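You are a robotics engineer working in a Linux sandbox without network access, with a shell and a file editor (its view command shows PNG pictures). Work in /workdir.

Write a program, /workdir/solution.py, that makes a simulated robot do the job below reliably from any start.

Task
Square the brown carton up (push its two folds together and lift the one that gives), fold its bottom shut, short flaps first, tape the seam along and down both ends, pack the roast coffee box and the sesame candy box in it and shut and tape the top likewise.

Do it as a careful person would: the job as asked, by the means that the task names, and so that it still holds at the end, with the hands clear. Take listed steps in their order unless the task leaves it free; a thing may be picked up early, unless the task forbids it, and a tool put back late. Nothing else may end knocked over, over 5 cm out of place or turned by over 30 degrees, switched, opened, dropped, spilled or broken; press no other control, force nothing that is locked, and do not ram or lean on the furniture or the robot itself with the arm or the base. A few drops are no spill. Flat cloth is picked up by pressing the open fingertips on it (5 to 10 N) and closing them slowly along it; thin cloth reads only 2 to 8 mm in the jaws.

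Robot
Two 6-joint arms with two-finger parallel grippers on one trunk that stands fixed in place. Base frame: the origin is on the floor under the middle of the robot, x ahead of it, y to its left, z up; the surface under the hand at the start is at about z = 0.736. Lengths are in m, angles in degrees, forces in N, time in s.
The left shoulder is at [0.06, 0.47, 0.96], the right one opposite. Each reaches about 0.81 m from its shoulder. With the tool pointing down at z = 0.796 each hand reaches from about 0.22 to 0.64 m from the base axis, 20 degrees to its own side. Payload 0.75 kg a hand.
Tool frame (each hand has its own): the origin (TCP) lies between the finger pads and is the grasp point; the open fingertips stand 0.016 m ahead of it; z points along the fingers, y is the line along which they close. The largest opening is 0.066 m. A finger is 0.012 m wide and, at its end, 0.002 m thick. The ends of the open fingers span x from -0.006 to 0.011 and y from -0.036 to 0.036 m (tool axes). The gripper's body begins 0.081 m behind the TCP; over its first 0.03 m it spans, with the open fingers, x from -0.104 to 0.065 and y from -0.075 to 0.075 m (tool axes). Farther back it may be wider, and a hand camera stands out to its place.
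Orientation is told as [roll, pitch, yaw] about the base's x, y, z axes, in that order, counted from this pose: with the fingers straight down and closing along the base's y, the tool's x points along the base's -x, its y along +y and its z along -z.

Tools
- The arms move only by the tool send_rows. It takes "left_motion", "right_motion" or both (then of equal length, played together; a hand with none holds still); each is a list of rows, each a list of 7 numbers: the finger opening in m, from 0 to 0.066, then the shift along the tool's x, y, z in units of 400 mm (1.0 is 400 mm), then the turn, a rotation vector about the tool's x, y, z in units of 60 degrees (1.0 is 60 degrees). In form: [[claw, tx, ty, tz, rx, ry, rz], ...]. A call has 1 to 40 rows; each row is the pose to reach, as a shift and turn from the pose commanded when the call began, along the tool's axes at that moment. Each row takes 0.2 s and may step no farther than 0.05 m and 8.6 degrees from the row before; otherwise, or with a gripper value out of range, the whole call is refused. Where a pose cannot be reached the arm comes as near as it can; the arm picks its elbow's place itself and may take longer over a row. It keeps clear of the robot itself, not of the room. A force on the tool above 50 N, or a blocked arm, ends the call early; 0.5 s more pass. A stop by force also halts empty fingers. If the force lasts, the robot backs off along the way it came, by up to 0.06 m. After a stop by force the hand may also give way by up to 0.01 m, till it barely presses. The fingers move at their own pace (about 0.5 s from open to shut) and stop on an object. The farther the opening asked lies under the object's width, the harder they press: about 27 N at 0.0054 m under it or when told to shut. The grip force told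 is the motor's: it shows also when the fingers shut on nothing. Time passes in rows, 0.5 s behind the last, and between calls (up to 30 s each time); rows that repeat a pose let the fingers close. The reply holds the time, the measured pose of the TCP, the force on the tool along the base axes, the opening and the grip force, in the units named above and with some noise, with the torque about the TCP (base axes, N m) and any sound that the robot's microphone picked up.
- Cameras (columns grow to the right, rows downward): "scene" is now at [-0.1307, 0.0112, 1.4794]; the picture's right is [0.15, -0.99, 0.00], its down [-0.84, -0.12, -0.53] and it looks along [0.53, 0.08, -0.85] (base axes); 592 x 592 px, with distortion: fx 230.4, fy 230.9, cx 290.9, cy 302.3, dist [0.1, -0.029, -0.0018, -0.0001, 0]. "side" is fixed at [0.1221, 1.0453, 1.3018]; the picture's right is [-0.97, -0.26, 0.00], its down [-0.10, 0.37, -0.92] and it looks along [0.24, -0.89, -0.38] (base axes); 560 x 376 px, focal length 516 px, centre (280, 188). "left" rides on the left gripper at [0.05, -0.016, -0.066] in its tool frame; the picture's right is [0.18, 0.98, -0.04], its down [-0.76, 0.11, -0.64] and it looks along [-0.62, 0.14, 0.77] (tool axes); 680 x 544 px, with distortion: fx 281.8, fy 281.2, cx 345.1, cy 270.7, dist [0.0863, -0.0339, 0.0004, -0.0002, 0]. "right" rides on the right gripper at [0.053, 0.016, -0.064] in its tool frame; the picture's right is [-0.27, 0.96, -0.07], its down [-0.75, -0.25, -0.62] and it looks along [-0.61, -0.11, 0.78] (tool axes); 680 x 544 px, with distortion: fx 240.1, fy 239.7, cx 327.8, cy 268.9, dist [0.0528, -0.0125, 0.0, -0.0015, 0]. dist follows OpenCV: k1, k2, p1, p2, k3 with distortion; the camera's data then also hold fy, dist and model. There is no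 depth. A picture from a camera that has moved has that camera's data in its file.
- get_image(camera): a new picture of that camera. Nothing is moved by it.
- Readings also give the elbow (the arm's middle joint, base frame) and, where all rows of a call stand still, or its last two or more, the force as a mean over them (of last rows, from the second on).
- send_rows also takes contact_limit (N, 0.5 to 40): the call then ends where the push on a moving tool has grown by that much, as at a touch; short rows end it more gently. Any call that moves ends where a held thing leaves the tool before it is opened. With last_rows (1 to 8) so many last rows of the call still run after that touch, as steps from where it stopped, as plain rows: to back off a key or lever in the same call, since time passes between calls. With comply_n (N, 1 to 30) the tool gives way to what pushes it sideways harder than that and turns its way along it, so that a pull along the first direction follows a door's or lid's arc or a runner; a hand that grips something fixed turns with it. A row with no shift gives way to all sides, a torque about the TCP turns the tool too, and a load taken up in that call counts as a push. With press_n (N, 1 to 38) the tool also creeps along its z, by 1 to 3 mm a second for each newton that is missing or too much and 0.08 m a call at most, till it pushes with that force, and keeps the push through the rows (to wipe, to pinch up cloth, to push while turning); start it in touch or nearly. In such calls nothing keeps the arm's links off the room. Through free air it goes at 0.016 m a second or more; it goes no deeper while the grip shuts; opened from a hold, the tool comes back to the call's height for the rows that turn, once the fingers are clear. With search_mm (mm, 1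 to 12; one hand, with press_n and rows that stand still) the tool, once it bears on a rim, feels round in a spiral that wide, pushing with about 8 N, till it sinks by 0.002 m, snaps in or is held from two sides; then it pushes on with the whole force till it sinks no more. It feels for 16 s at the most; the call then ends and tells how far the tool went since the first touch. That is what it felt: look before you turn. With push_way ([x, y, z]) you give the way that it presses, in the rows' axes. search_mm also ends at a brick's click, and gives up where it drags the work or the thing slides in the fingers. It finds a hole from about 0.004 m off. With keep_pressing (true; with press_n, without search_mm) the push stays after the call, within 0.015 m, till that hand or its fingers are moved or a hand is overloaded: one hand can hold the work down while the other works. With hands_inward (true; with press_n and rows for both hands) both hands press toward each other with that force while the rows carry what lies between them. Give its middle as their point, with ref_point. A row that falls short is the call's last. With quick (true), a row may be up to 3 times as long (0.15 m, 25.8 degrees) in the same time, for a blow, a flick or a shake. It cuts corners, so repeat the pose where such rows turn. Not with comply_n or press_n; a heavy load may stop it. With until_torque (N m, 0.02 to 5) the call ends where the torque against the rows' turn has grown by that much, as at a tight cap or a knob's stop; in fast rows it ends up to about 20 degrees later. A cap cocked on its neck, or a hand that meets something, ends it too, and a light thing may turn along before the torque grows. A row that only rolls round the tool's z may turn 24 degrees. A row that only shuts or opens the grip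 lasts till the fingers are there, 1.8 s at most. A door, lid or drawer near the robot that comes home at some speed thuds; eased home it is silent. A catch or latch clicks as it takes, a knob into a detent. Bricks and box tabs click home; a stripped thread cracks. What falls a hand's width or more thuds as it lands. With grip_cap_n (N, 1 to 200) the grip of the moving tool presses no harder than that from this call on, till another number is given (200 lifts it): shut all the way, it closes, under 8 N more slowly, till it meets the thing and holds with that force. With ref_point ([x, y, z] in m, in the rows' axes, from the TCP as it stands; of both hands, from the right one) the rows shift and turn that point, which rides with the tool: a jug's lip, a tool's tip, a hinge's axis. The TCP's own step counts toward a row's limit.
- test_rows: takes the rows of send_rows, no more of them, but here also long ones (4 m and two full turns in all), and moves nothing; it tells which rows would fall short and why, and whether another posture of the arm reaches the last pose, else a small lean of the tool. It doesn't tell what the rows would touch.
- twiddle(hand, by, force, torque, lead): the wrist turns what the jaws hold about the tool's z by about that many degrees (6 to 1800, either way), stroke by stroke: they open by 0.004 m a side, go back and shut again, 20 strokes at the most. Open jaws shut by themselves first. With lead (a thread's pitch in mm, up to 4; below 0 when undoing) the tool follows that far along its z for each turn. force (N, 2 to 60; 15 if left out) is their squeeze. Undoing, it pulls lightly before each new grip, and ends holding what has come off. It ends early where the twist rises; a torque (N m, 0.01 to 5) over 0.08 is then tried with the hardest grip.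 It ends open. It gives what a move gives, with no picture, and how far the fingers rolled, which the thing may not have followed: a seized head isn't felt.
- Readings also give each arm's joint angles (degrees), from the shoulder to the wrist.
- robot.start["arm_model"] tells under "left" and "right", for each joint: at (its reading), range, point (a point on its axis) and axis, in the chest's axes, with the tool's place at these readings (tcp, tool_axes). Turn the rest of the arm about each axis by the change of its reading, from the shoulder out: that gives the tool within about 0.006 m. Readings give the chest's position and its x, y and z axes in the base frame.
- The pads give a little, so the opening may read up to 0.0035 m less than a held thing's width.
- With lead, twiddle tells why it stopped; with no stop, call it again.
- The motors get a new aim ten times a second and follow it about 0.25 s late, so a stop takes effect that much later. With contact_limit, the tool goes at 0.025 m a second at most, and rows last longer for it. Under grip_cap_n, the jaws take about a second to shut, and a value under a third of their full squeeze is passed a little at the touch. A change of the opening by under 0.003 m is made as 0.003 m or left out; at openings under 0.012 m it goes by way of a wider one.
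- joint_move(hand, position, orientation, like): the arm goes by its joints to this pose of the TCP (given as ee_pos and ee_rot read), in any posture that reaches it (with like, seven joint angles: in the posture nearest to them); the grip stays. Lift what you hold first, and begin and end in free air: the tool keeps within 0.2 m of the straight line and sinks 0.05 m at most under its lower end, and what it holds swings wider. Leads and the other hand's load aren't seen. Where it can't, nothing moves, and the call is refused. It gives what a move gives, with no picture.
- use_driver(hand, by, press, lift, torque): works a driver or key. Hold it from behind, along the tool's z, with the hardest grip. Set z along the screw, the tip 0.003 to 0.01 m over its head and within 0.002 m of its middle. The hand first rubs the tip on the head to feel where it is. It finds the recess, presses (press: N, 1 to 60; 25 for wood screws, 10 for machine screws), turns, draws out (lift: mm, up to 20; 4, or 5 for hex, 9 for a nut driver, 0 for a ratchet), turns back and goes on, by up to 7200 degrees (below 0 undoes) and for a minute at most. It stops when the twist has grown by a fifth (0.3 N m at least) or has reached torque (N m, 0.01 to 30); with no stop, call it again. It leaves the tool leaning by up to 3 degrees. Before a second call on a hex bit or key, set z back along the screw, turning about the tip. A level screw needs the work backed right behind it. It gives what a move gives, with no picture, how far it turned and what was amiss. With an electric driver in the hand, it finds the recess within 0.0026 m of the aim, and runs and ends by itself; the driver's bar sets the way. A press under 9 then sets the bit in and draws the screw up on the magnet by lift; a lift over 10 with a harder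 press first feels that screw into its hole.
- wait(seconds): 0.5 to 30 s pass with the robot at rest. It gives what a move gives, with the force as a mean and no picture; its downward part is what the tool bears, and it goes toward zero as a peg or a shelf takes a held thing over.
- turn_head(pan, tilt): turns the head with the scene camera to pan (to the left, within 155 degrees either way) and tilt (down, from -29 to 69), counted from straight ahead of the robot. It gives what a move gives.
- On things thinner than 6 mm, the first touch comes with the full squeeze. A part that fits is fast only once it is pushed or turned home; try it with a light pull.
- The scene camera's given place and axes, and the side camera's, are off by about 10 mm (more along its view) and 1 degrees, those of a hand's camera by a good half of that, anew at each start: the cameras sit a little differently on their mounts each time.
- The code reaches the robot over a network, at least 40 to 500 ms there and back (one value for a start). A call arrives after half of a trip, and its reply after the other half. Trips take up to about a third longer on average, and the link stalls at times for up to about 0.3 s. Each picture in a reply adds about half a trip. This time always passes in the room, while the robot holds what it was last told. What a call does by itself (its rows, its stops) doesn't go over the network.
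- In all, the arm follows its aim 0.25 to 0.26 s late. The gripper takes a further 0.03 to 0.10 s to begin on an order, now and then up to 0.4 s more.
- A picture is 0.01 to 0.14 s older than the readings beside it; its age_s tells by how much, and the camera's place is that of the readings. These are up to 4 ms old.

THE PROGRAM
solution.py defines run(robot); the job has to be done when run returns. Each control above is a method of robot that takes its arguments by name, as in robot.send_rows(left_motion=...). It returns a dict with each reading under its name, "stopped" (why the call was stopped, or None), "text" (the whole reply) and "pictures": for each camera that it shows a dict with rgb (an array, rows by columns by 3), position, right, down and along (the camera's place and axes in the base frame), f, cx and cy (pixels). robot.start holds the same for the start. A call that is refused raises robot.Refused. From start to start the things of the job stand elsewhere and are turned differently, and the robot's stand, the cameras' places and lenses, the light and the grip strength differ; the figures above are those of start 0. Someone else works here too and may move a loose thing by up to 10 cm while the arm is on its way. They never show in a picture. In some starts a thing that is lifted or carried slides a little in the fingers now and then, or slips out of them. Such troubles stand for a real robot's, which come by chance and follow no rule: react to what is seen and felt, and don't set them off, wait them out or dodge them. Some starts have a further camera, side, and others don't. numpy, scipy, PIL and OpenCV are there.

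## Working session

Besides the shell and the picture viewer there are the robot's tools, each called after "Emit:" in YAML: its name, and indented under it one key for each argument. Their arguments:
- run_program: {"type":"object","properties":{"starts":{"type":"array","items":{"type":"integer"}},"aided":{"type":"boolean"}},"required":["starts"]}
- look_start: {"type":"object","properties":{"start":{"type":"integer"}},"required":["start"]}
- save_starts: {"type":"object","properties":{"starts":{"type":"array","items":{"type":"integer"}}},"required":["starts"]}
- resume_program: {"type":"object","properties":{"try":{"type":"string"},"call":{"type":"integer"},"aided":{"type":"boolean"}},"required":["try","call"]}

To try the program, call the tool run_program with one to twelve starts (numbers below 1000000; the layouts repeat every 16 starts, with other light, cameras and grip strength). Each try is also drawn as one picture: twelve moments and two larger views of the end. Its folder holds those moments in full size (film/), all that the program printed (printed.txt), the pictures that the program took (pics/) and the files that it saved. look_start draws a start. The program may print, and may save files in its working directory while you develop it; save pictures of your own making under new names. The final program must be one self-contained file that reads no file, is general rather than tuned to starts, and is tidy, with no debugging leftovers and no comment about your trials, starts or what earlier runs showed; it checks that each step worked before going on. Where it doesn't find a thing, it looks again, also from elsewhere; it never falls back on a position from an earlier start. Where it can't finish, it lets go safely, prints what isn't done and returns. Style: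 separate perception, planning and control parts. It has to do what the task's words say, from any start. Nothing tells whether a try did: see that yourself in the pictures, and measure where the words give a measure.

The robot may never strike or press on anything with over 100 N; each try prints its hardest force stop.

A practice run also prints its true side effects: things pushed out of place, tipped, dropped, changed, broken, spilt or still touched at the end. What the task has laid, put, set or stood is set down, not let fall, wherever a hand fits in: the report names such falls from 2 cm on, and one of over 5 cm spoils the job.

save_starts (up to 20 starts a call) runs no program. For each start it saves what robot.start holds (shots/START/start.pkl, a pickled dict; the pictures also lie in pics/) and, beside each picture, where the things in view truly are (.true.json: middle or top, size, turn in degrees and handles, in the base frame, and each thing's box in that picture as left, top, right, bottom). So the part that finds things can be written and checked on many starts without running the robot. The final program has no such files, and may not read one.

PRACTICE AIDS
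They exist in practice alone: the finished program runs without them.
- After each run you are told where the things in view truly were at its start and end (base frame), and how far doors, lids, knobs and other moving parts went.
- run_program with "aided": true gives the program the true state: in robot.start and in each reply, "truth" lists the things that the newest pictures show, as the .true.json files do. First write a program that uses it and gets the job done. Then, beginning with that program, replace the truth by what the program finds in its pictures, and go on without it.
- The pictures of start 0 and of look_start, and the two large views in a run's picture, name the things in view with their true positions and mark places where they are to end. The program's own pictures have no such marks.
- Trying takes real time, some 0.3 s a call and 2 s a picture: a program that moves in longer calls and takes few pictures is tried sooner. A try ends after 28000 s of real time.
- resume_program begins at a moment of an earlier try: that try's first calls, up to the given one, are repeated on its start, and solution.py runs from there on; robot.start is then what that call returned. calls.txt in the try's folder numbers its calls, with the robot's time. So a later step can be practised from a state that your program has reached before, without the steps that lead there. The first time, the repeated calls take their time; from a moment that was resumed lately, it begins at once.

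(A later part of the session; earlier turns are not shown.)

```bash
cd /workdir && cat src/f_*.py src/g_*.py
```

```text
# ----------------------------------------------------------------------------
# Planning: where the hands go. On the standing carton x points to its far end, y to its left
# ----------------------------------------------------------------------------

TIP = 0.016
WORK_HEADING = -25.0
TAIL = 0.043
GUN_GRIP = frame(GUN_HOLD, (sin(42), 0, -cos(42)), x=X)
GUN_SLIDING_GRIP = frame(GUN_HOLD + (-0.012, 0, 0.006), -Z, x=-X)
PACKING_GRIPS = [(-0.022, 15, 0)]
SHIFTING_GRIPS = list(product((0, -0.025, 0.025), (0, 15, 30, 45, 55), (0, -8, 8)))


def raised(matrix, height):
    return shift(z=height) @ matrix


def backed(tool, distance):
    return tool @ shift(z=-distance)


def fingertips(position, z, x):
    return frame(position, z, x=x) @ shift(-0.0025, 0, -TIP)


def flat_middle(base):
    return base @ shift(WIDTH / 2)


def pressing(base, outward, radius):
    """Open fingertips on the flat carton, so far out from its middle; the hand leans outward."""
    point = flat_middle(base)[:3, 3] + radius * outward
    height = flat_top(apply(inverse(base), point)[0]) + 0.001
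    return fingertips(point + height * Z, -sin(19) * outward - cos(19) * Z, outward)


def at_left_fold(base, out=0.0, height=0.003, lean=38):
    return base @ fingertips((-LENGTH / 2 - 0.0016 - out, 0, height), (sin(lean), 0, -cos(lean)), -Y)


def at_right_fold(base, corner, out=0.0, lean=38):
    along, height = LENGTH / 2 + WIDTH * cos(corner) + 0.0016 + out, 0.0028 + (WIDTH + 0.0025) * sin(corner)
    return base @ fingertips((along, 0, height), (-sin(lean), 0, -cos(lean)), -Y)


def pinching(carton, end, lean, along=0.01, height=0.103):
    """The hold on an upright short flap: end is -1 for the near one, and the hand leans toward the left wall."""
    return carton.end_wall(end) @ frame((0, along, height), (0, -sin(lean), -cos(lean)), x=-Y)


def leaning(rim, point, far, left, x=-Y):
    """Fingertips at a point over the carton, the hand leaning so far toward its far end and its left side."""
    return rim @ fingertips(point, (-sin(far) / cos(far), -sin(left) / cos(left), -1), x)


def on_flap(angle, radius, off):
    """How far inward and upward of its hinge a point off a flap's outer face lies."""
    return radius * sin(angle) - off * cos(angle), radius * cos(angle) + off * sin(angle)


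def on_near_flap(rim, angle, radius):
    """The left hand's far fingertip on the near flap; its other one ends up outside the wall."""
    inward, up = on_flap(angle, radius, 0.003)
    return leaning(rim, (inward - 0.112, 0.018, up - CARD), -26, 8) @ shift(y=0.027)


def on_far_flap(rim, angle, radius):
    inward, up = on_flap(angle, radius, 0.003)
    return leaning(rim, (0.112 - inward, -0.005, up - CARD), min(26, angle / 2 + 5), -18) @ shift(y=OPEN / 2)


def on_short_flaps(rim):
    """The open right hand holds the near flap down with one fingertip and the far one with the other finger's side."""
    return leaning(rim, (-0.048, -0.016, -0.008), 24, -14) @ shift(y=-OPEN / 2)


def by_corner(rim, angle, lag=0, gap=CARD):
    """The left hand's hold on the left flap's near corner; opened, it can roll back on its outer fingertip."""
    face = rim @ shift(y=SIDE - CARD / 2) @ turn_x(angle) @ shift(-0.1, CARD / 2, 0.057)
    return face @ turn_x(-lag) @ frame((0, -gap / 2, 0.01), (sin(50), 0, -cos(50)), x=-X)


def by_edge(rim, side, angle):
    """The hold on the free edge of a long flap for the hand on that side."""
    hinge = rim @ shift(-side * 0.04, side * (SIDE - CARD / 2)) @ turn_x(side * angle)
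    return hinge @ frame((0, 0, 0.06), (side * sin(16), 0, -cos(16)), x=-X)


def on_right_flap(rim, angle, radius=0.058):
    inward, up = on_flap(angle, radius, 0.003)
    return leaning(rim, (0.005, inward - 0.077, up), 8, -np.clip(90 - angle, 38, 72), x=-X)


def on_left_flap(rim, height):
    return leaning(rim, (-0.078, 0.026, height + 0.005), -30, 15, x=-X)


def astride_seam(rim, height):
    return leaning(rim, (-0.06, 0, height + 0.005), -35, 0, x=-X)


def beside_seam(rim, height):
    return leaning(rim, (-0.02, 0.06, height), -30, 38, x=-X)


def rolling(rim, along, height, tilt):
    """The gun's pose with its roller at a point over the seam; its handle tilts toward the near end."""
    return rim @ frame((along, 0, height), -Y, x=sin(tilt) * X - cos(tilt) * Z) @ shift(*-ROLLER)


def clamping(foot, side, turn, height, out=0.0):
    """Fingertips on the long walls: the left pair turns the carton about the right ones."""
    if side < 0:
        return foot @ frame((0, -SIDE - out, height - 0.003), Y, x=-Z) @ turn_y(28) @ shift(0.003, 0, -TIP)
    return foot @ shift(z=height) @ turn_y(turn) @ frame((0, SIDE + out, 0), -Y, x=-X) @ shift(-0.001, 0, -TIP)


def box_grip(size, along, tilt, lean):
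    """The tool's pose on a box, across its width; it tilts toward the box's x axis."""
    return shift(along, 0, size[2] - 0.008) @ turn_x(lean) @ frame((0, 0, 0), (-sin(tilt), 0, -cos(tilt)), x=X)


def low_spheres(model, tool):
    """The room that an arm takes up while its hand works close over the bench."""
    return arm_spheres(model.links(model.nearest(tool, PARKED)), 0.0)


class Places:
    """Where the carton is worked on: within easy reach of both hands, well on the bench and clear of the gun."""

    def __init__(self, room, right_model, gun):
        def grazing(base):
            spheres = low_spheres(right_model, at_right_fold(base, 2, 0.015))
            return max(0, (spheres[:, 3] + 0.015 - cuboid_distances(spheres[:, :3], gun_bulk(gun))).max())

        x = 0.385 if Plan.at(room.inside, (0.385, -0.04))[0] > 0.09 else 0.398
        self.opening = min((placed((x + 0.017, y, room.bench, -100)) for y in (0.04, 0.055, 0.07, 0.085)), key=grazing)
        self.squaring, self.sealing, self.packing = (placed((x, y, room.bench, WORK_HEADING)) for y in (-0.02, -0.06, 0.06))
        self.turning = placed((x + 0.016, -0.015, room.bench, -14))


def parking_places(room, left_model, places, box, others):
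    """Poses for a box, beside the work places and pointing at the left shoulder; the roomiest come first."""
    low_hands = at_left_fold(places.opening, 0.03, lean=44), clamping(places.turning, 1, 180, 0.08, 0.03)
    busy, scored = np.vstack([low_spheres(left_model, tool) for tool in low_hands]), []
    carton = Carton(raised(places.packing, HALF_SHUT), lower=90).shape()
    for x, y in np.mgrid[0.29:0.62:0.015, 0.27:0.56:0.015].reshape(2, -1).T:
        base = placed((x, y, room.bench, atan2(left_model.shoulder[1] - y, left_model.shoulder[0] - x)))
        solids = replace(box, base=base).shape()
        rim = apply(base, [(along, across, 0.02) for along in (-0.065, 0, 0.065) for across in (-0.03, 0.03)])
        gaps = [Plan.at(room.inside, rim).min() + 0.015, Plan.at(room.clear, rim).min() - 0.04,
                (cuboid_distances(busy[:, :3], solids) - busy[:, 3]).min(),
                cuboid_distances(rim, others).min() - 0.03, cuboid_distances(rim, carton).min() - 0.06]
        scored.append((min(*gaps, 0.035) - 0.01 * x, base))
    return [base for score, base in sorted(scored, key=lambda item: -item[0]) if score > 0]


def relay_places(room, left_model, box, others):
    """Poses for a box, between the arms, at which the left hand can take it."""
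    for x, y, turn in product(np.arange(0.32, 0.52, 0.04), np.arange(0.16, -0.05, -0.04), (0, -30, 30, -60, 60, 90)):
        base = placed((x, y, room.bench, turn + atan2(left_model.shoulder[1] - y, left_model.shoulder[0] - x)))
        rim = apply(base, [(along, across, 0.005) for along in (-0.065, 0, 0.065) for across in (-0.03, 0.03)])
        if min(Plan.at(room.inside, rim).min(), Plan.at(room.clear, rim).min(), cuboid_distances(rim, others).min()) > 0.015:
            if box_grasps(left_model, replace(box, base=base), lambda spheres: room.clearances(spheres, others), PACKING_GRIPS):
                yield from (base, base @ turn_z(180))


def box_grasps(model, box, clearances, grips):
    """Ways to take a box, as (merit, the box with its x axis toward the hand's tilt, grip); the best come first."""
    grasps = []
    for turn, (along, tilt, lean) in product((0, 180), grips):
        turned, grip = replace(box, base=box.base @ turn_z(turn)), box_grip(box.size, along, tilt, lean)
        tool = turned.base @ grip
        path = best_path(model, [backed(tool, 0.09), tool, raised(tool, 0.04)], PARKED)
        if path and min(q[2] for q in path) > 22:
            gap = min(clearances(arm_spheres(model.links(q), OPEN)).min() for q in path)
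            merit = 600 * min(gap, 0.012) - 0.1 * abs(tilt - 15) - abs(lean) - 100 * abs(along) - 0.03 * abs(path[-1][5])
            if gap > -0.008:
                grasps.append((merit, turned, grip))
    return sorted(grasps, key=lambda grasp: -grasp[0])


# ----------------------------------------------------------------------------
# Control: the soft joints are led ahead by what their load and friction take
# ----------------------------------------------------------------------------

@dataclass
class Move:
    arm: "Arm"
    poses: list
    grip: float
    push: np.ndarray


@dataclass
class Cargo:
    """What a hand carries, in its tool frame: its bulk, its upper side, its weight, and where it presses."""

    spheres: np.ndarray
    top: tuple = (0, 0, 0)
    weight: float = 0.0
    middle: tuple = (0, 0, 0)
    nose: tuple = (0, 0, 0)


class Arm:
    """What an arm reads, where it is meant to be, and what it has been told so as to get there."""

    GIVE = np.array([0.9, 0.3, 0.3, 1.1, 0.5, 4.0])
    SAG = np.array([0.75, 0.165, 0.2, 0.8, 0.35, 2.5])
    FRICTION = np.array([0.25, 0.06, 0.28, 0.15, 0.1, 0.37])
    LOAD_FRICTION = np.array([0.1, 0.107, 0.11, 0.15, 0.05, 0.0])
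    NOTHING = Cargo(np.zeros((0, 4)))
    EMPTY_GAP = 0.0012

    def __init__(self, name, start):
        self.name = name
        self.told = self.model = Kinematics(name, start)
        self.cargo, self.way = self.NOTHING, np.zeros(6)
        self.read(start)
        self.grip = min(self.gap, OPEN)
        self.stay()

    def read(self, reply):
        self.q = np.delete(reply[self.name + "_joint angles"], 2)
        self.gap = reply[self.name + "_finger_gap"]
        self.reading = read_pose(reply[self.name + "_ee_pos"], reply[self.name + "_ee_rot"])

    def stay(self):
        """Takes the measured pose for the commanded one, as the robot does after a stop."""
        self.aim_q, self.order_q, self.sent = self.q, self.q, self.reading
        self.push, self.bias = np.zeros(3), np.zeros(6)

    @property
    def pose(self):
        return self.model.tool(self.q)

    @property
    def aim(self):
        return self.model.tool(self.aim_q)

    @property
    def lag(self):
        return (self.aim - self.pose)[:3, 3]

    @property
    def holds(self):
        return self.grip == 0 and self.gap > self.EMPTY_GAP

    def spheres(self, q):
        links = self.model.links(q)
        carried = np.c_[apply(links[4], self.cargo.spheres[:, :3]), self.cargo.spheres[:, 3]]
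        return np.r_[arm_spheres(links, self.grip), carried]

    def to(self, *poses, grip=None, push=None):
        """A move through these poses; the opening and the force to push with stay unless given."""
        return Move(self, list(poses) or [self.aim], self.grip if grip is None else grip,
                    self.push if push is None else push * np.ones(3))

    def lead(self, q, push):
        """Sets the joint angles to order so that the arm comes to rest at q, pushing."""
        jacobian = self.told.jacobian(q)
        self.way = np.clip(self.way + (q - self.aim_q + self.SAG * ((push - self.push) @ jacobian[:3])) / 0.15, -1, 1)
        axes, weight = self.told.tool(q)[:3, :3], -self.cargo.weight * Z
        wrench = np.r_[weight - push, np.cross(axes @ self.cargo.middle, weight) - np.cross(axes @ self.cargo.nose, push)]
        load = self.told.weight_torques(q) + wrench @ jacobian
        self.aim_q, self.push = q, push
        self.order_q = q - self.SAG * load + (self.FRICTION + self.LOAD_FRICTION * abs(load)) * self.way + self.bias

    def force_of(self, bias):
        return np.linalg.lstsq(self.told.jacobian(self.q)[:3].T, bias / self.GIVE, rcond=None)[0]

    def insist(self, most):
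        """Leads further by what the joints fell short, up to so many newtons."""
        bias = self.bias + 0.8 * (self.aim_q - self.q)
        self.bias = bias * min(1, most / (norm(self.force_of(bias)) + 1e-9))

    def ease(self, keep_force=False):
        self.push = self.push + keep_force * self.force_of(self.bias)
        self.bias = np.zeros(6)


class Rig:
    """Both arms and the cameras."""

    MOST_ROWS = 40

    def __init__(self, robot):
        self.robot = robot
        self.left, self.right = self.arms = [Arm(name, robot.start) for name in HANDS]
        self.heard = ""

    def other(self, arm):
        return self.right if arm is self.left else self.left

    def call(self, name, **arguments):
        reply = getattr(self.robot, name)(**arguments)
        self.heard += " " + str(reply.get("heard") or "")
        if "left_ee_pos" in reply:
            for arm in self.arms:
                arm.read(reply)
        return reply

    def halt(self, reason):
        for arm in self.arms:
            arm.stay()
        raise Stopped(reason)

    def listen(self):
        """What has been heard since the last time of asking."""
        heard, self.heard = self.heard, ""
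        return heard

    def picture(self, camera):
        return self.call("get_image", camera=camera)["pictures"][camera]

    def wait(self, seconds):
        self.call("wait", seconds=seconds)

    def anchor(self, arm):
        """Gives the arm its present pose as an absolute aim, so that later rows count from a known one."""
        arm.bias = np.zeros(6)
        arm.lead(arm.q, np.zeros(3))
        arm.sent = arm.told.tool(arm.order_q)
        with suppress(self.robot.Refused):
            reply = self.call("joint_move", hand=arm.name, position=arm.sent[:3, 3].tolist(),
                              orientation=told_angles(arm.sent).tolist(), like=np.insert(arm.order_q, 2, 0).tolist())
            if reply["stopped"]:
                self.halt(reply["stopped"])

    def send(self, orders, **options):
        """Sends each arm its list of (pose, opening), and tells why the robot stopped, if it did."""
        motions = {}
        for arm, rows in orders.items():
            steps = [(inverse(arm.sent) @ tool, grip) for tool, grip in rows]
            motions[arm.name + "_motion"] = [
                np.r_[grip, step[:3, 3] / 0.4, rotation_between(np.eye(4), step) / 60].tolist() for step, grip in steps]
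        try:
            reply = self.call("send_rows", **motions, **options)
        except self.robot.Refused as refusal:
            for arm in orders:
                arm.aim_q = arm.order_q = arm.q
            raise Stopped(str(refusal)) from refusal
        for arm, rows in orders.items():
            arm.sent, arm.grip = rows[-1]
        if "out of reach" in reply["text"] and not reply["stopped"]:
            for arm in orders:
                self.anchor(arm)
            raise Stopped("a pose was out of reach")
        return reply["stopped"]

    def perform(self, orders, **options):
        """Sends lists of any length. A stop because open or empty fingers came off something is passed over."""
        while any(orders.values()):
            holding = [arm for arm, rows in orders.items() if arm.holds and rows[-1][1] == 0]
            stop = self.send({arm: rows[:self.MOST_ROWS] for arm, rows in orders.items()}, **options)
            parted = re.search(r"row (\d+).*held thing left", stop or "")
            if not stop:
                orders = {arm: rows[self.MOST_ROWS:] for arm, rows in orders.items()}
            elif parted and all(self.other(arm).name + " hand" in stop for arm in holding):
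                orders, options = self.resumed({arm: rows[int(parted[1]) - 1:] for arm, rows in orders.items()}), {}
            else:
                self.halt(stop)

    def resumed(self, orders):
        """What is left of stopped orders, with a lead-in from where both hands have come to rest."""
        orders = {arm: orders.get(arm) or [(arm.sent, arm.grip)] for arm in self.arms}
        count = max(steps_between(arm.reading, rows[0][0], 0.03, 6) for arm, rows in orders.items())
        for arm in self.arms:
            arm.sent = arm.reading
        return {arm: [(blend(arm.sent, rows[0][0], step / count), rows[0][1]) for step in range(1, count)]
                + padded(rows, max(map(len, orders.values()))) for arm, rows in orders.items()}

    def play(self, tracks, **options):
        """Leads each arm through its list of (joint angles, opening, push), all of one length."""
        orders = {arm: [] for arm in tracks}
        for points in zip(*tracks.values()):
            starts = [arm.order_q for arm in tracks]
            for arm, (q, _, push) in zip(tracks, points):
                arm.lead(q, push)
            count = max(rows_between(arm.told, start, arm.order_q) for arm, start in zip(tracks, starts))
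            for arm, start, (_, grip, _) in zip(tracks, starts, points):
                orders[arm] += [(arm.told.tool(q), grip) for q in np.linspace(start, arm.order_q, count + 1)[1:]]
        self.perform(orders, **options)

    def move(self, *moves, speed=0.1, turn=25, hold=0, **options):
        """Takes the hands together along straight lines; hold adds rows at the end, for the fingers."""
        legs = max(len(move.poses) for move in moves)
        ways = [padded([move.arm.aim] + move.poses, legs + 1) for move in moves]
        counts = [max(steps_between(way[leg], way[leg + 1], speed * ROW_TIME, turn * ROW_TIME) for way in ways)
                  for leg in range(legs)]
        ramp = max(1, *(int(norm(move.push - move.arm.push) / 3) for move in moves))
        tracks = {}
        for move, way in zip(moves, ways):
            arm = move.arm
            path = follow(arm.model, arm.aim_q, way, counts)
            if path is None:
                raise Failure(f"the {arm.name} hand cannot reach {way[-1][:3, 3].round(2)}")
            tracks[arm] = [(q, move.grip, arm.push + (move.push - arm.push) * min(1, row / ramp))
                           for row, q in enumerate(padded(path, max(len(path), ramp) + hold), 1)]
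        self.play(tracks, **options)

    def steer(self, *moves, most=8, again=0, speed=0.05):
        """Like move, but makes up after each pose for what the hands were pushed aside."""
        legs = max(len(move.poses) for move in moves) + again
        for leg in range(legs):
            self.move(*(replace(move, poses=[padded(move.poses, legs)[leg]]) for move in moves), speed=speed)
            for move in moves:
                move.arm.insist(most)

    def swing(self, arm, path, grip=None):
        """Takes one arm through a list of joint angles, with a pause at each so that it cuts no corner."""
        self.play({arm: [(q, arm.grip if grip is None else grip, np.zeros(3)) for q in np.repeat(path, 2, axis=0)]})


class Sight:
    """Takes pictures and turns them into views, with the cameras where the calibration puts them."""

    def __init__(self, rig):
        self.rig, self.scene_camera = rig, None
        self.whites = {name: [] for name in ("scene", *HANDS)}

    def shot(self, arm=None):
        name = arm.name if arm else "scene"
        picture = self.rig.picture(name)
        camera, q = told_camera(picture), None
        if arm:
            q = arm.told.nearest(camera @ inverse(arm.told.mount), arm.q)
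            q = arm.q if q is None else q
            camera = arm.model.camera(q)
        elif self.scene_camera is not None:
            camera = self.scene_camera
        whites = self.whites[name]
        view = View(picture, camera, np.median(whites, axis=0) if len(whites) > 2 else None)
        whites.append(view.white)
        view.hide(np.vstack([arm_spheres(each.model.links(each.q), each.gap) for each in self.rig.arms]))
        return name, q, view

    def look(self, *arms):
        """Views from the head and from these hands."""
        self.rig.wait(0.5)
        return [self.shot(arm)[2] for arm in (None, *arms)]
```

```bash
cd /workdir && cat src/c_*.py src/d_*.py
```

```text
# ----------------------------------------------------------------------------
# Perception: pictures, and fitting shapes to the warm-coloured things in them
# ----------------------------------------------------------------------------

def sample(image, pixels, outside=0.0):
    return map_coordinates(image, [pixels[..., 1], pixels[..., 0]], order=1, cval=outside, output=np.float32)


class View:
    """An undistorted picture, with its colours balanced so that the bench is (1, 1, 1)."""

    def __init__(self, picture, camera, white=None):
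        self.camera = camera
        self.focal = np.array([picture["f"], picture.get("fy", picture["f"])])
        self.centre = np.array([picture["cx"], picture["cy"]])
        lens = np.eye(3)
        lens[:2] = np.c_[np.diag(self.focal), self.centre]
        raw = cv2.undistort(np.asarray(picture["rgb"], np.float32), lens, np.array(picture.get("dist", np.zeros(5)), float))
        self.white = self.bench_colour(raw, white)
        self.rgb = raw / self.white.astype(np.float32)
        self.tint = self.rgb[..., 0] - self.rgb[..., 2]
        red, green, blue = cv2.split(cv2.GaussianBlur(self.rgb, (0, 0), 0.8) + 0.02)
        self.warmth = np.log(red / blue)
        self.hue = (red - green) / np.maximum(red - blue, 0.02)
        self.warm = (red - blue > 0.19) & (self.warmth > 0.22)
        self.hidden = ((red < 0.38) & ~self.warm).astype(np.uint8)

    def bench_colour(self, raw, white):
        """The bench is the least warm of the large bright areas; a known cast helps to pick it out."""
        x, y = np.mgrid[0.3:0.7:0.01, -0.55:0.4:0.01]
        pixels = self.project(np.c_[x.ravel(), y.ravel(), np.full(x.size, BENCH_HEIGHT)])
        colours = np.stack([sample(raw[..., c], pixels) for c in range(3)], axis=1)
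        colours = colours[colours.min(axis=1) > 30]
        if white is not None:
            colours = colours[np.ptp(np.log(colours / white), axis=1) < 0.12]
        if len(colours) < 20:
            return np.full(3, 170.0) if white is None else white
        colours = colours[colours.sum(axis=1) > 0.65 * np.percentile(colours.sum(axis=1), 85)]
        warmth = colours[:, 0] / colours[:, 2]
        return np.median(colours[warmth <= 1.12 * np.percentile(warmth, 15)], axis=0)

    def project(self, points, camera=None):
        local = apply(inverse(self.camera if camera is None else camera), points)
        return local[..., :2] / np.maximum(local[..., 2:], 0.01) * self.focal + self.centre

    def hull(self, solid):
        return cv2.convexHull(np.round(self.project(solid).clip(-3000, 3000) * 8).astype(np.int32))

    def silhouette(self, solids, grow=0):
        mask = np.zeros(self.tint.shape, np.uint8)
        for solid in solids:
            if apply(inverse(self.camera), solid)[:, 2].min() > 0.01:
                cv2.fillConvexPoly(mask, self.hull(solid), 1, shift=3)
        return cv2.dilate(mask, np.ones((2 * grow + 1,) * 2, np.uint8)) if grow else mask

    def hide(self, spheres):
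        """Marks where the robot's arms and its deck may stand in front of things."""
        behind_deck = self.camera[0, 3] < DECK_EDGE
        mask = self.silhouette([cuboid((0.1, -0.6, DECK_TOP), (DECK_EDGE + 0.012, 0.6, DECK_TOP))] * int(behind_deck))
        local = apply(inverse(self.camera), spheres[:, :3])
        for centre, point, radius in zip(self.project(spheres[:, :3]), local, spheres[:, 3]):
            if point[2] > 0.15:
                cv2.circle(mask, (int(centre[0]), int(centre[1])), int(radius * self.focal[0] / point[2] + 1), 1, -1)
        self.hidden |= mask & ~self.warm

    def without(self, solids):
        """This view with other things taken for mere obstacles to it."""
        other, mask = copy(self), self.silhouette(solids, 1)
        other.hidden, other.warm = self.hidden | mask, self.warm & (mask == 0)
        return other

    def votes(self, wanted=None):
        """+1 where a thing may be, -1 where it cannot, 0 where the view is blocked."""
        wanted = self.warm if wanted is None else wanted
        return np.where(wanted, 1.0, self.hidden - 1.0).astype(np.float32)

    def cover(self, votes, solids):
        """The votes that a shape collects, and its area."""
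        mask = self.silhouette(solids)
        x, y, w, h = cv2.boundingRect(mask)
        mask = mask[y:y + h, x:x + w]
        return float((votes[y:y + h, x:x + w] * mask).sum()), max(int(mask.sum()), 1)

    def outline(self, solids):
        """Points on the silhouette, as (vertex, vertex, share between them), and their outward normals."""
        first, second, share, normals, count = [], [], [], [], 0
        corners = [self.project(solid) for solid in solids]
        spacing = np.clip(np.ptp(np.vstack(corners), axis=0).max() / 45, 2, 8)
        for pixels in corners:
            ring = cv2.convexHull(pixels.astype(np.float32), returnPoints=False)[:, 0]
            for i, j in zip(ring, np.roll(ring, -1)):
                edge = pixels[j] - pixels[i]
                n = int(min(norm(edge), 1500) / spacing + 0.4)
                first += [count + i] * n
                second += [count + j] * n
                share += [(k + 0.5) / n for k in range(n)]
                normals += [unit((edge[1], -edge[0]))] * n
            count += len(pixels)
        marks, normals = np.c_[first, second, share], np.reshape(normals, (-1, 2))
        outside = self.project(marked_points(solids, marks)) + 2.5 * normals
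        free = sample(self.silhouette(solids), outside, outside=1.0) < 0.1
        return marks[free], normals[free]

    def edges(self, solids, reach):
        """Looks across the silhouette for the step from warm to grey; also tells how much of it is in view."""
        marks, normals = self.outline(solids)
        pixels = self.project(marked_points(solids, marks))
        steps = np.arange(-reach - 2, reach + 2.1, 0.5)
        line = pixels[:, None] + steps[:, None] * normals[:, None]
        sideways = (normals[:, ::-1] * (1, -1))[:, None]
        profile = sum(sample(self.tint, line + side * sideways) for side in (-1, 0, 1)) / 3
        fall = -gaussian_filter1d(profile, 1.6, axis=1, order=1, mode="nearest")
        best = np.argmax(fall * (np.abs(steps) <= reach) * np.exp(-0.7 * (steps / reach) ** 2), axis=1)
        rows = np.arange(len(best))
        before, peak, after = (fall[rows, np.clip(best + k, 0, len(steps) - 1)] for k in (-1, 0, 1))
        offset = steps[best] + 0.25 * ((after - before) / np.maximum(2 * peak - before - after, 1e-6)).clip(-2, 2)
        found = pixels + offset[:, None] * normals
        in_view = sample(self.hidden, pixels + 2.5 * normals, outside=1.0) < 0.3
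        good = (peak > 0.014) & (np.abs(offset) < reach)
        for out in (2.0, 3.5):
            good &= sample(self.hidden, found + out * normals, outside=1.0) < 0.3
        return Edges(marks[good], normals[good], found[good], int((in_view | good).sum()))


def marked_points(solids, marks):
    vertices = np.vstack(solids)
    share = marks[:, 2:]
    return vertices[marks[:, 0].astype(int)] * (1 - share) + vertices[marks[:, 1].astype(int)] * share


@dataclass
class Edges:
    marks: np.ndarray
    normals: np.ndarray
    pixels: np.ndarray
    in_view: int

    def misfit(self, view, solids, camera=None):
        return ((view.project(marked_points(solids, self.marks), camera) - self.pixels) * self.normals).sum(axis=1)


@dataclass
class Fit:
    values: np.ndarray
    support: float
    points: int

    @property
    def good(self):
        return self.support > 0.5 and self.points >= 12


def soften(misfit, scale):
    """Residuals whose squares grow only slowly for outliers."""
    return np.sign(misfit) * np.sqrt(np.log1p((misfit / scale) ** 2))


def settle(view, shape, guess, steps, votes=None):
    """Coarse search for the values with which a shape covers most of the wanted colour."""
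    votes = view.votes() if votes is None else votes
    values, steps = np.array(guess, float), np.array(steps, float)
    best = view.cover(votes, shape(values))[0]
    random = np.random.default_rng(0)
    for scale in (1, 0.5, 0.25, 0.12):
        moves = np.r_[np.diag(steps)[steps > 0], 0.7 * steps * random.normal(size=(4, len(steps)))] * scale
        for _ in range(4):
            before = best
            for move in np.r_[moves, -moves]:
                score = view.cover(votes, shape(values + move))[0]
                if score > best:
                    best, values = score, values + move
            if best == before:
                break
    return values


def fit(views, shape, guess, spread, reach=6.0):
    """Fits a shape's silhouette to the edges in the first view, then in all; values with no spread stay fixed."""
    guess, spread = np.array(guess, float), np.array(spread, float)
    basis = np.diag(spread)[spread > 0]
    state = np.zeros(len(basis))
    rounds = [[reach], [0.7 * reach], [3.0], [2.0]]
    if len(views) > 1:
        rounds += [[2.0] + [span] * (len(views) - 1) for span in (12.0, 7.0, 4.0, 3.0)]
    for spans in rounds:
        edges = [view.edges(shape(guess + state @ basis), span) for view, span in zip(views, spans)]

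        def misfits(state):
            solids = shape(guess + state @ basis)
            return np.concatenate([edge.misfit(view, solids) / span for view, edge, span in zip(views, edges, spans)])

        state = least_squares(lambda s: np.r_[soften(misfits(s), 1 / 3), s], state, max_nfev=12).x
    near = int((np.abs(misfits(state)) < 0.65).sum())
    return Fit(guess + state @ basis, near / max(sum(edge.in_view for edge in edges), 1), near)


class Plan:
    """A view of the bench from straight above."""

    CELL = 0.005
    GRID = np.mgrid[0.1:0.9:CELL, -0.85:0.7:CELL]

    def __init__(self, view, height):
        self.pixels = view.project(np.dstack([*self.GRID, np.full(self.GRID[0].shape, height)]))

    def of(self, image):
        return sample(image.astype(np.float32), self.pixels)

    @classmethod
    def at(cls, image, points):
        cells = (np.asarray(points)[..., :2] - cls.GRID[:, 0, 0]) / cls.CELL
        return sample(image, np.atleast_2d(cells[..., ::-1]))

    def match(self, layers, headings):
        """The (x, y, heading) at which templates, given as functions of local x and y, score best."""
        dx, dy = np.mgrid[-50:51, -50:51] * self.CELL
        images = [(self.of(image), template) for image, template in layers]
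        best = (-np.inf, None)
        for angle in headings:
            x, y = dx * cos(angle) + dy * sin(angle), dy * cos(angle) - dx * sin(angle)
            score = sum(cv2.filter2D(image, -1, template(x, y).astype(np.float32), borderType=cv2.BORDER_CONSTANT)
                        for image, template in images)
            score[self.GRID[0] > 0.74] = -np.inf
            cell = np.unravel_index(np.argmax(score), score.shape)
            if score[cell] > best[0]:
                best = (score[cell], (self.GRID[0][cell], self.GRID[1][cell], angle))
        return best[1]


def framed_rectangle(length, width, rim):
    """A template that wants its inside filled and its rim empty."""
    def template(x, y):
        out = np.maximum(np.abs(x) - length / 2, np.abs(y) - width / 2)
        return np.where(out < 0, 1.0, np.where(out < rim, -0.5, 0.0))
    return template


def card_pixels(view):
    return view.warm & (view.warmth < 1.15) & (view.hue > 0.3) & (view.hue < 0.7)


def slot_darkness(view, base):
    """How clearly the slots between short and long flaps show where this reading puts them."""
    x, y = np.meshgrid(WIDTH - LENGTH / 2 + np.arange(-0.016, 0.0161, 0.001), np.r_[-0.115:-0.06:0.004, 0.06:0.115:0.004])
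    pixels = view.project(apply(base, np.dstack([x, y, flat_top(x)])))
    red = sample(view.rgb[..., 0], pixels)
    rows = (sample(view.warm.astype(np.uint8), pixels)[:, [0, -1]] > 0.5).all(axis=1)
    return (np.median(red, axis=1) - red.min(axis=1))[rows].mean() if rows.sum() > 5 else 0.0


def find_flat_carton(views, bench, height_spread=0.0):
    """The base of the flat carton, or None; the first view has to show the whole bench."""
    scene, template = views[0], framed_rectangle(LENGTH + WIDTH, 2 * HALF_TUBE, 0.03)
    x, y, angle = Plan(scene, bench + 0.01).match([(scene.votes(card_pixels(scene)), template)], range(-180, 0, 4))
    readings = [fit(views, lambda values: flat_shape(placed(values)), (x - WIDTH / 2 * cos(a), y - WIDTH / 2 * sin(a), bench, a),
                    (0.02, 0.02, height_spread, 5)) for a in (angle, angle + 180)]
    best = max(readings, key=lambda reading: slot_darkness(scene, placed(reading.values)))
    return placed(best.values) if best.good else None


def find_carton(views, guess, spread, bench=None):
    """The opened carton near a guess, or None; with the bench's height given, it rests on it."""
    def carton(change):
        return guess.changed(change) if bench is None else guess.changed(change).resting(bench)

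    def shape(change):
        return carton(change).shape()

    spread = np.array(spread, float)
    start = np.zeros(len(spread))
    results = [fit(views, shape, start, spread)]
    if results[0].support < 0.75:
        results.append(fit(views, shape, settle(views[0], shape, start, spread), spread))
    best = max(results, key=lambda result: result.support)
    return carton(best.values) if best.good else None


def find_gun(views, bench):
    """The base of the tape gun lying on the bench, or None."""
    scene = views[0]
    vivid = scene.warm & (scene.warmth > 1.1)
    red, orange = vivid & (scene.hue > 0.68), vivid & (scene.hue < 0.62)

    def radius(x, y):
        return np.hypot(x - ROLL[0], y - ROLL[1])

    def handle(x, y):
        return (np.abs(x + 0.088) < 0.065) & (np.abs(y + 0.0175) < 0.012)

    def shape(values):
        return gun_shape(placed(values))

    layers = [(scene.votes(red), lambda x, y: (radius(x, y) < 0.033) | handle(x, y)),
              (scene.votes(orange), lambda x, y: np.abs(radius(x, y) - 0.048) < 0.007)]
    x, y, angle = Plan(scene, bench + 0.05).match(layers, range(-180, 180, 8))
    result = fit(views, shape, settle(scene, shape, (x, y, bench, angle), (0.01, 0.01, 0, 5)), (0.02, 0.02, 0, 5), 4)
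    return placed(result.values) if result.good else None


def find_held_gun(views, guess):
    """The base of the gun in the hand, where it may have slid and swung between the fingers, or None."""
    def base(change):
        return guess @ shift(*GUN_HOLD) @ twist(change) @ shift(*-GUN_HOLD)

    def shape(change):
        return gun_shape(base(change))

    start = settle(views[0], shape, np.zeros(6), (0.004, 0, 0, 0, 5, 0))
    result = fit(views, shape, start, (0.006, 0.002, 0.004, 1, 6, 1.5), 4)
    return base(result.values) if result.good else None


def taped_share(view, points):
    """The share of these points, as far as they show the carton, at which it bears tape."""
    pixels = view.project(points)
    warmth = sample(view.warmth, pixels)[sample(view.warm.astype(np.uint8), pixels) > 0.9]
    return (warmth > 1.0).mean() if len(warmth) else 0.0


def box_colour(view, name):
    """How strongly each pixel shows the box's own colour: yellow for the candy, red for the coffee."""
    excess = view.tint * (2 * view.hue - 1)
    return np.clip((-excess if "candy" in name else excess) / 0.2, 0, 1) * (view.warm & (view.warmth > 0.5))


def find_box(views, bench, name):
    """A box lying on the bench on one of its long faces, or None."""
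    scene, size = views[0], np.array(BOX_SIZES[name])
    template = framed_rectangle(size[0] + 0.02, size[1] + 0.03, 0.04)
    x, y, angle = Plan(scene, bench + size[2] / 2).match([(box_colour(scene, name) - 0.1, template)], range(0, 180, 15))
    results = []
    for order, odds in (([0, 1, 2], 1.0), ([0, 2, 1], 0.8)):
        guess = Box(name, placed((x, y, bench, angle)), size[order])

        def shape(change):
            return guess.changed(change).shape()

        start = settle(scene, shape, np.zeros(10), (0.01, 0.01, 0, 0, 0, 15, 0, 0, 0, 0))
        result = fit(views, shape, start, (0.02, 0.02, 0, 0, 0, 10, 0.05, 0.001, 0.0005, 0.0005), 4)
        results.append((result.support * odds, guess.changed(result.values) if result.good else None))
    return max(results, key=lambda result: result[0])[1]


def disc(radius):
    cells = 2 * int(radius / Plan.CELL) + 1
    return cv2.getStructuringElement(cv2.MORPH_ELLIPSE, (cells, cells))


def distance_from(mask):
    return cv2.distanceTransform((~mask).astype(np.uint8), cv2.DIST_L2, 5) * Plan.CELL


def survey_bench(view, bench, things):
    """Two plans: how far each place is inside the bench's edge, and how far from things foreign to the job."""
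    plan = Plan(view, bench)
    shade = np.log(cv2.GaussianBlur(view.rgb, (0, 0), 1.2) + 0.02)
    contrast = cv2.morphologyEx(shade, cv2.MORPH_GRADIENT, np.ones((3, 3), np.uint8)).max(axis=2)
    plain = (np.ptp(shade, axis=2) < 0.14) & (shade[..., 1] > -0.55) & (contrast < 0.06) & (view.hidden == 0)
    bare = plan.of(plain) > 0.5
    known = cv2.dilate(plan.of(view.silhouette(things)), disc(0.025)) > 0.5
    areas = cv2.connectedComponents(cv2.morphologyEx((bare | known).astype(np.uint8), cv2.MORPH_OPEN, disc(0.03)))[1]
    free = areas == np.argmax(np.bincount(areas[known & (areas > 0)], minlength=1))
    top = np.zeros(free.shape, np.uint8)
    cv2.fillConvexPoly(top, cv2.convexHull(cv2.findNonZero((free & ~known).astype(np.uint8))), 1)
    foreign = cv2.morphologyEx(top & ~free & (plan.of(view.hidden) < 0.5), cv2.MORPH_OPEN, disc(0.02)) > 0
    return distance_from(top == 0), distance_from(foreign) - distance_from(~foreign)


class Calibration:
    """Errors of the joint readings and the camera mounts, found from views of the flat carton."""

    ARM = np.r_[1.2, 0.5, 0.5, 2.5, 2.5, 2.5, [0.005] * 3, [0.6] * 3]
    SPREAD = np.r_[0.03, 0.03, 0.02, 5, 0.5, 0.5, 0.01, 0.01, 0.016, [1.2] * 3, ARM, ARM]

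    def __init__(self, told, scene, base):
        self.told, self.told_scene, self.guess = told, scene, np.r_[base[:3, 3], heading(base)]
        self.adopt(np.zeros(len(self.SPREAD)))

    def adopt(self, state):
        self.state, values = state, state * self.SPREAD
        self.base = self.guess + values[:4]
        trunk = shift(z=BENCH_HEIGHT) @ turn_x(values[4]) @ turn_y(values[5]) @ shift(z=-BENCH_HEIGHT)
        self.scene = self.told_scene @ twist(values[6:12])
        self.arms = {hand: self.told[hand].corrected(trunk, part[:6], part[6:])
                     for hand, part in zip(HANDS, values[12:].reshape(2, 12))}

    def camera(self, name, q):
        return self.scene if name == "scene" else self.arms[name].camera(q)

    def first_edges(self, view):
        """The carton's edges in a view whose place is known only roughly."""
        lever = norm(view.camera[:3, 3] - self.base[:3])
        pivot = view.camera @ shift(z=lever)

        def shape(error):
            return flat_shape(pivot @ twist(error) @ inverse(pivot) @ placed(self.base))

        error = settle(view, shape, np.zeros(6), (0.02, 0.02, 0.008, 0, 0, 3), view.votes(card_pixels(view)))
        result = fit([view], shape, error, (0.02, 0.02, 0.02, 4, 4, 4), reach=14)
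        return view.edges(shape(result.values), 2.0) if result.good else None

    def solve(self, shots):
        """Fits all errors to the shots (camera name, joint angles, view); tells how well each agrees."""
        def misfits(state):
            self.adopt(state)
            solids = flat_shape(placed(self.base))
            return [edge.misfit(view, solids, self.camera(name, q)) for (name, q, view), edge in zip(shots, edges) if edge]

        edges = [self.first_edges(view) for _, _, view in shots]
        for scale, reach in ((30.0, None), (3.0, 4.0), (1.0, 2.0), (0.7, 2.0)):
            self.adopt(least_squares(lambda state: np.r_[soften(np.concatenate(misfits(state)), scale) * scale / 2, state],
                                     self.state, max_nfev=8).x)
            if reach:
                for name, q, view in shots:
                    view.camera = self.camera(name, q)
                edges = [view.edges(flat_shape(placed(self.base)), reach) for _, _, view in shots]
        return np.array([(np.abs(misfit) < 1.3).sum() / max(edge.in_view, 1) for misfit, edge in zip(misfits(self.state), edges)])
```

```bash
cd /workdir && cat src/b_*.py src/e_*.py
```

```text
# ----------------------------------------------------------------------------
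# Shapes: a thing is a list of convex solids, each given by its vertices
# ----------------------------------------------------------------------------

LENGTH, WIDTH, CARD = 0.22, 0.15, 0.004
LONG_HINGE, SHORT_HINGE, FLAP = 0.0505, 0.0465, 0.077
HALF_TUBE = LONG_HINGE + FLAP
HALF_SHUT = LONG_HINGE + CARD / 2
END = LENGTH / 2 + CARD
SIDE = WIDTH / 2 + CARD

BOX_SIZES = {"sesame candy box": (0.111, 0.050, 0.040), "roast coffee box": (0.121, 0.052, 0.060)}

ROLLER, ROLLER_RADIUS = np.array([0.1405, -0.0515, 0.0315]), 0.0122
ROLL, ROLL_RADIUS = np.array([0.0355, 0.009, 0.0315]), 0.054
TAPE_WIDTH = 0.048
GUN_HOLD, GUN_MIDDLE, GUN_WEIGHT = np.array([-0.044, -0.017, 0.022]), np.array([0.005, 0, 0.027]), 4.1

DECK_EDGE, DECK_TOP = 0.18, 0.833
BENCH_HEIGHT = 0.74


def cuboid(low, high):
    return np.array([(x, y, z) for x in (low[0], high[0]) for y in (low[1], high[1]) for z in (low[2], high[2])])


def cylinder(middle, radius, height, sides=24):
    angles = np.arange(sides) * 360 / sides
    ring = np.c_[radius * cos(angles), radius * sin(angles), np.zeros(sides)] + middle
    return np.r_[ring - Z * height / 2, ring + Z * height / 2]


def placed(values):
    """The pose of (x, y, z, heading)."""
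    return shift(*values[:3]) @ turn_z(values[3])


def nudged(matrix, change):
    """A pose shifted, and turned about its own origin, along the room's axes."""
    return pose(matrix[:3, 3] + change[:3], twist(change)[:3, :3] @ matrix[:3, :3])


@dataclass
class Carton:
    """The opened carton round its middle. Flap angles go near, far, right, left and count inward."""

    middle: np.ndarray
    corner: float = 90.0
    upper: tuple = (0, 0, 0, 0)
    lower: float = 0.0

    @classmethod
    def lying(cls, base, corner):
        """On a long wall; base is on the bench under that wall's centre."""
        return cls(base @ shift(WIDTH / 2 * cos(corner), 0, CARD + WIDTH / 2 * sin(corner)) @ turn_x(90), corner)

    @property
    def rim(self):
        return self.middle @ shift(z=LONG_HINGE)

    def end_wall(self, end):
        return self.middle @ shift(end * LENGTH / 2) @ turn_z(self.corner - 90) @ shift(end * CARD / 2)

    def shape(self):
        across = WIDTH / 2 * np.array([cos(self.corner), sin(self.corner), 0])
        walls = ((-LENGTH / 2 * X, self.corner - 90, WIDTH / 2, SHORT_HINGE), (LENGTH / 2 * X, self.corner + 90, WIDTH / 2, SHORT_HINGE),
                 (-across, 90, LENGTH / 2, LONG_HINGE), (across, -90, LENGTH / 2, LONG_HINGE))
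        solids = []
        for (centre, inward, half, hinge), upper in zip(walls, self.upper):
            wall = self.middle @ shift(*centre) @ turn_z(inward) @ shift(-CARD / 2)
            solids.append(apply(wall, cuboid((-CARD / 2, -half, -hinge), (CARD / 2, half, hinge))))
            for way, angle in ((1, upper), (-1, self.lower)):
                flap = cuboid((-CARD / 2, 0.002 - half, 0), (CARD / 2, half - 0.002, way * FLAP))
                solids.append(apply(wall @ shift(z=way * hinge) @ turn_y(way * angle), flap))
        return solids

    def changed(self, change):
        """Shifted (three values), turned (three), sheared (one) and with its upper flaps bent (four)."""
        return Carton(nudged(self.middle, change), self.corner + change[6], tuple(self.upper + change[7:]), self.lower)

    def resting(self, height):
        return replace(self, middle=shift(z=height - np.vstack(self.shape())[:, 2].min()) @ self.middle)


@dataclass
class Box:
    name: str
    base: np.ndarray
    size: np.ndarray

    def shape(self):
        return [apply(self.base, cuboid(self.size * (-0.5, -0.5, 0), self.size * (0.5, 0.5, 1)))]

    def changed(self, change):
        """Shifted (three values), turned (three), scaled (one) and stretched (three)."""
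        return Box(self.name, nudged(self.base, change), self.size * (1 + change[6]) + change[7:])


def flat_top(along):
    """Height of the flat carton's upper face."""
    return 2 * CARD + np.minimum(along + LENGTH / 2, WIDTH) * sin(2)


def flat_shape(base):
    """The upper face of the flat carton, and the long flaps that show from under its short ones."""
    left, crease, right = -LENGTH / 2 - 0.0006, WIDTH - LENGTH / 2, WIDTH + LENGTH / 2 + 0.0006
    plates = ((left, crease, LONG_HINGE), (crease, right, LONG_HINGE),
              (left + 0.0036, crease, SHORT_HINGE + FLAP), (crease, right - 0.0036, HALF_TUBE - 0.0003))
    upper = [[(x, y, flat_top(x)) for x in (a, b) for y in (-half, half)] for a, b, half in plates]
    lower = [(x, y, CARD) for x in (left + 0.004, crease) for y in (0.001 - HALF_TUBE, HALF_TUBE - 0.001)]
    return [apply(base, plate) for plate in upper + [lower]]


def flat_bulk(base):
    return [apply(base, cuboid((-LENGTH / 2, -HALF_TUBE, 0), (LENGTH / 2 + WIDTH, HALF_TUBE, 0.014)))]


def gun_shape(base):
    """The coloured parts of the tape gun, which lies on its side: handle, roll, roller and the tape between them."""
    handle = np.vstack([cuboid((-0.154, -0.0277, 0.012) + bevel, (-0.023, -0.0063, 0.0466) - bevel)
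                        for bevel in 0.0035 * (1 - np.eye(3))])
    roll, roller = cylinder(ROLL, ROLL_RADIUS, TAPE_WIDTH), cylinder(ROLLER, ROLLER_RADIUS, TAPE_WIDTH, 12)
    return [apply(base, part) for part in (handle, roll, roller, np.r_[roller[[7, 19]], roll[[1, 25]]])]


def gun_bulk(base):
    return [apply(base, cuboid((-0.155, -0.03, 0), (-0.015, -0.005, 0.046))),
            apply(base, cuboid((-0.017, -0.05, 0), (0.095, 0.066, 0.058))),
            apply(base, cuboid((0.07, -0.066, 0), (0.155, 0.02, 0.058)))]


def arm_spheres(links, gap):
    """Spheres (x, y, z, radius) that enclose an arm; the hand's come first."""
    shoulder, elbow, wrist, _, tool = links
    hand = [(0.002, side * (gap / 2 + out), z, radius) for side in (-1, 1)
            for out, z, radius in ((0.001, 0.010, 0.007), (0.005, -0.005, 0.013), (0.011, -0.025, 0.022), (0.016, -0.05, 0.029))]
    hand += [(0, y, -0.085, 0.03) for y in (-0.055, -0.02, 0.02, 0.055)]
    hand += [(0.055, 0, -0.078, 0.03), (-0.084, 0, -0.113, 0.038), (-0.01, 0, -0.125, 0.038), (0, 0, -0.165, 0.04)]
    hand = np.array(hand)
    spheres = [np.c_[apply(tool, hand[:, :3]), hand[:, 3]]]
    for start, end in ((wrist, elbow), (elbow, shoulder)):
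        spheres.append(np.c_[np.linspace(start[:3, 3], end[:3, 3], 7, endpoint=False), np.full(7, 0.048)])
    return np.vstack(spheres)


# ----------------------------------------------------------------------------
# Planning: ways for the arms
# ----------------------------------------------------------------------------

OPEN, ROW_TIME = 0.066, 0.2
PARKED = np.array([-15.0, -15.0, 95.0, 0.0, 90.0, 0.0])


def padded(items, length):
    return items + items[-1:] * (length - len(items))


def steps_between(a, b, stride, turn):
    return max(1, int(np.ceil(max(norm((b - a)[:3, 3]) / stride, norm(rotation_between(a, b)) / turn) - 1e-6)))


def rows_between(model, start, end):
    """Into how many rows a straight line between joint angles has to be cut."""
    count = int(np.abs(end - start).max() / 14) + 1
    while True:
        tools = [model.tool(q) for q in np.linspace(start, end, count + 1)]
        if all(steps_between(a, b, 0.045, 8.2) == 1 for a, b in zip(tools, tools[1:])):
            return count
        count += 1 + count // 8


def follow(model, q, poses, counts=None):
    """The joint angles, from q on, along straight lines through the poses; None if they are out of reach."""
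    path = []
    for leg, (a, b) in enumerate(zip(poses, poses[1:])):
        count = counts[leg] if counts else steps_between(a, b, 0.03, 10)
        for step in range(1, count + 1):
            q = model.solve(blend(a, b, step / count), q)
            if q is None:
                return None
            path.append(q)
    return path


def best_path(model, poses, near):
    """The joint angles through the poses that keep best off the joints' ends; None if there are none."""
    paths = [follow(model, q, poses[:1] + poses) for q in model.postures(poses[0])]
    return max(filter(None, paths), default=None,
               key=lambda path: min(25, *map(model.margin, path)) - 0.03 * np.abs(path[0] - near).max())


def cuboid_distances(points, cuboids):
    """Each point's signed distance from the nearest of some cuboids."""
    vertices = np.array(cuboids)
    edges = vertices[:, [4, 2, 1]] - vertices[:, :1]
    beyond = np.abs(np.einsum("pcj,cij->pci", points[:, None] - vertices.mean(axis=1), unit(edges))) - norm(edges) / 2
    return (norm(beyond.clip(min=0)) + beyond.max(axis=2).clip(max=0)).min(axis=1)


def filling_spheres(cuboids, tool):
    """Spheres, in the tool's frame, that stand for cuboids."""
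    spheres = []
    for vertices in cuboids:
        edges = vertices[[4, 2, 1]] - vertices[0]
        counts = np.ceil(norm(edges) / 0.05).astype(int)
        shares = (np.array(list(np.ndindex(*counts))) + 0.5) / counts
        spheres += [np.r_[point, norm(norm(edges) / counts) / 2.4] for point in apply(inverse(tool), vertices[0] + shares @ edges)]
    return np.array(spheres)


class Room:
    """What stands still: the bench, foreign things on it, the robot's deck and whatever is beside the robot."""

    STEEP, TALL, DEPTH, HALF_WIDTH = 0.1, 0.28, 0.77, 0.82
    DECK = cuboid((-0.3, -0.62, 0.7), (DECK_EDGE, 0.62, DECK_TOP))

    def __init__(self, bench, inside, clear):
        self.bench, self.inside, self.clear = bench, inside, clear

    def clearances(self, spheres, cuboids=(), others=None):
        """How far each sphere is from the room, from the cuboids and from other spheres."""
        points, height = spheres[:, :3], spheres[:, 2] - self.bench
        foreign = Plan.at(self.clear, points[:, :2].clip(Plan.GRID[:, 0, 0], Plan.GRID[:, -2, -2]))
        distances = [height, self.DEPTH - points[:, 0], self.HALF_WIDTH - np.abs(points[:, 1]),
                     np.maximum(foreign + 0.5 * (height - self.STEEP).clip(min=0), height - self.TALL),
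                     cuboid_distances(points, [self.DECK, *cuboids])]
        if others is not None:
            distances.append((norm(points[:, None] - others[:, :3]) - others[:, 3]).min(axis=1))
        return np.min(distances, axis=0) - spheres[:, 3]


class Router:
    """Finds ways between two sets of joint angles; near either end a way may be as tight as that end is."""

    LEVERS = np.array([1, 1, 1, 0.5, 0.5, 0.35])
    LOW, HIGH = np.array([(-60, -60, 15, -172, -100, -172), (110, 65, 165, 172, 120, 172)])
    MARGIN = 0.035

    def __init__(self, spheres_at, clearances, allowed, start, goal):
        self.spheres_at, self.clearances, self.allowed = spheres_at, clearances, allowed
        self.start, self.goal = start, goal
        self.ends = [(spheres[:, :3], clearances(spheres)) for spheres in map(spheres_at, (start, goal))]

    def free(self, q):
        spheres = self.spheres_at(q)
        needed = np.min([gaps + 0.15 * norm(spheres[:, :3] - points) for points, gaps in self.ends], axis=0)
        return self.allowed(q) and np.all(self.clearances(spheres) > np.minimum(needed - 0.004, self.MARGIN))

    def line(self, a, b):
        return np.linspace(a, b, int(np.abs((b - a) * self.LEVERS).max() / 2.5) + 2)[1:]

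    def grow(self, tree, target):
        """Adds a branch that goes from the nearest one as far as it can toward the target."""
        branch = tree[np.argmin(norm((np.array([branch[-1] for branch in tree]) - target) * self.LEVERS))]
        reached = list(takewhile(self.free, self.line(branch[-1], target)))
        if reached:
            branch = branch + reached[-1:]
            tree.append(branch)
        return branch

    def shortened(self, route):
        points = route[:1] + [q for a, b in zip(route, route[1:]) for q in np.linspace(a, b, 4)[1:]]
        short, here = [], 0
        while here < len(points) - 1:
            here = next((there for there in range(len(points) - 1, here + 1, -1)
                         if all(map(self.free, self.line(points[here], points[there])))), here + 1)
            short.append(points[here])
        return short

    def route(self):
        """The joint angles to pass, the goal's last; None if there is no way."""
        if all(map(self.free, self.line(self.start, self.goal))):
            return [self.goal]
        random, trees = np.random.default_rng(0), ([[self.start]], [[self.goal]])
        for count, scale in enumerate(np.linspace(0.5, 1.5, 2500)):
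            between = self.start + random.beta(0.5, 0.5) * (self.goal - self.start)
            target = between + scale * random.normal((0, -18, -8, 0, 0, 0), (15, 12, 15, 20, 20, 20))
            way = -1 if count % 2 else 1
            one, other = trees[::way]
            branch = self.grow(one, target.clip(self.LOW, self.HIGH))
            outward, homeward = (branch, self.grow(other, branch[-1]))[::way]
            if np.allclose(outward[-1], homeward[-1]):
                return self.shortened(outward + homeward[-2::-1])
        return None


def facing(model, eye, target, up):
    """The tool pose that puts the hand's camera at eye, with the target in the clear above the fingers."""
    return frame(eye, target - eye, x=up) @ inverse(frame(model.mount[:3, 3], (-0.3, 0, 1), x=X))


def viewpoints(model, target, distances, is_free, count):
    """Joint angles, chosen at random, from which the hand's camera sees the target."""
    random, found = np.random.default_rng(0), []
    homeward = atan2(*(model.shoulder - target)[1::-1])
    for _ in range(60 * count):
        eye = apply(shift(*target) @ turn_z(random.uniform(0, 360)) @ turn_y(random.uniform(5, 58)), Z * random.uniform(*distances))
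        up = turn_z(homeward + random.uniform(-110, 110))[:3, 0] - 0.3 * Z
        found += [q for q in model.postures(facing(model, eye, target, up))
                  if model.margin(q) > 8 and q[2] > 25 and abs(q[3]) < 115 and abs(q[4]) > 8 and is_free(q)]
        if len(found) >= count:
            break
    return found


def telling_views(model, candidates, target, count):
    """The views that tell most about where the fingertips are when they work at the bench's middle."""
    def slopes(quantity):
        errors = np.diag(Calibration.ARM) / 100
        return np.array([quantity(model.corrected(np.eye(4), e[:6], e[6:])) - quantity(model) for e in errors]) * 100

    def image(camera):
        local = apply(inverse(camera), target + cuboid((-0.12, -0.12, 0), (0.12, 0.12, 0))[::2])
        return (local[:, :2] / local[:, 2:]).ravel() / 0.003

    side = np.sign(model.shoulder[1])
    working = [model.nearest(frame((0.37, 0, 0.85), z, x=-X), PARKED) for z in ((0, -side, -2), (1, -side, -2), (0, -side, 0))]
    tips = slopes(lambda m: np.concatenate([m.tool(q)[:3, 3] for q in working]))
    gains = [(lambda s: s @ s.T)(slopes(lambda m: image(m.camera(q)))) for q in candidates]
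    known, chosen = np.eye(len(Calibration.ARM)), []
    for _ in range(min(count, len(candidates))):
        best = min(set(range(len(gains))) - set(chosen), key=lambda i: np.trace(tips.T @ np.linalg.solve(known + gains[i], tips)))
        known, chosen = known + gains[best], chosen + [best]
    tour = [PARKED]
    while chosen:
        chosen.sort(key=lambda i: np.abs(candidates[i] - tour[-1]).sum())
        tour.append(candidates[chosen.pop(0)])
    return tour[1:]
```

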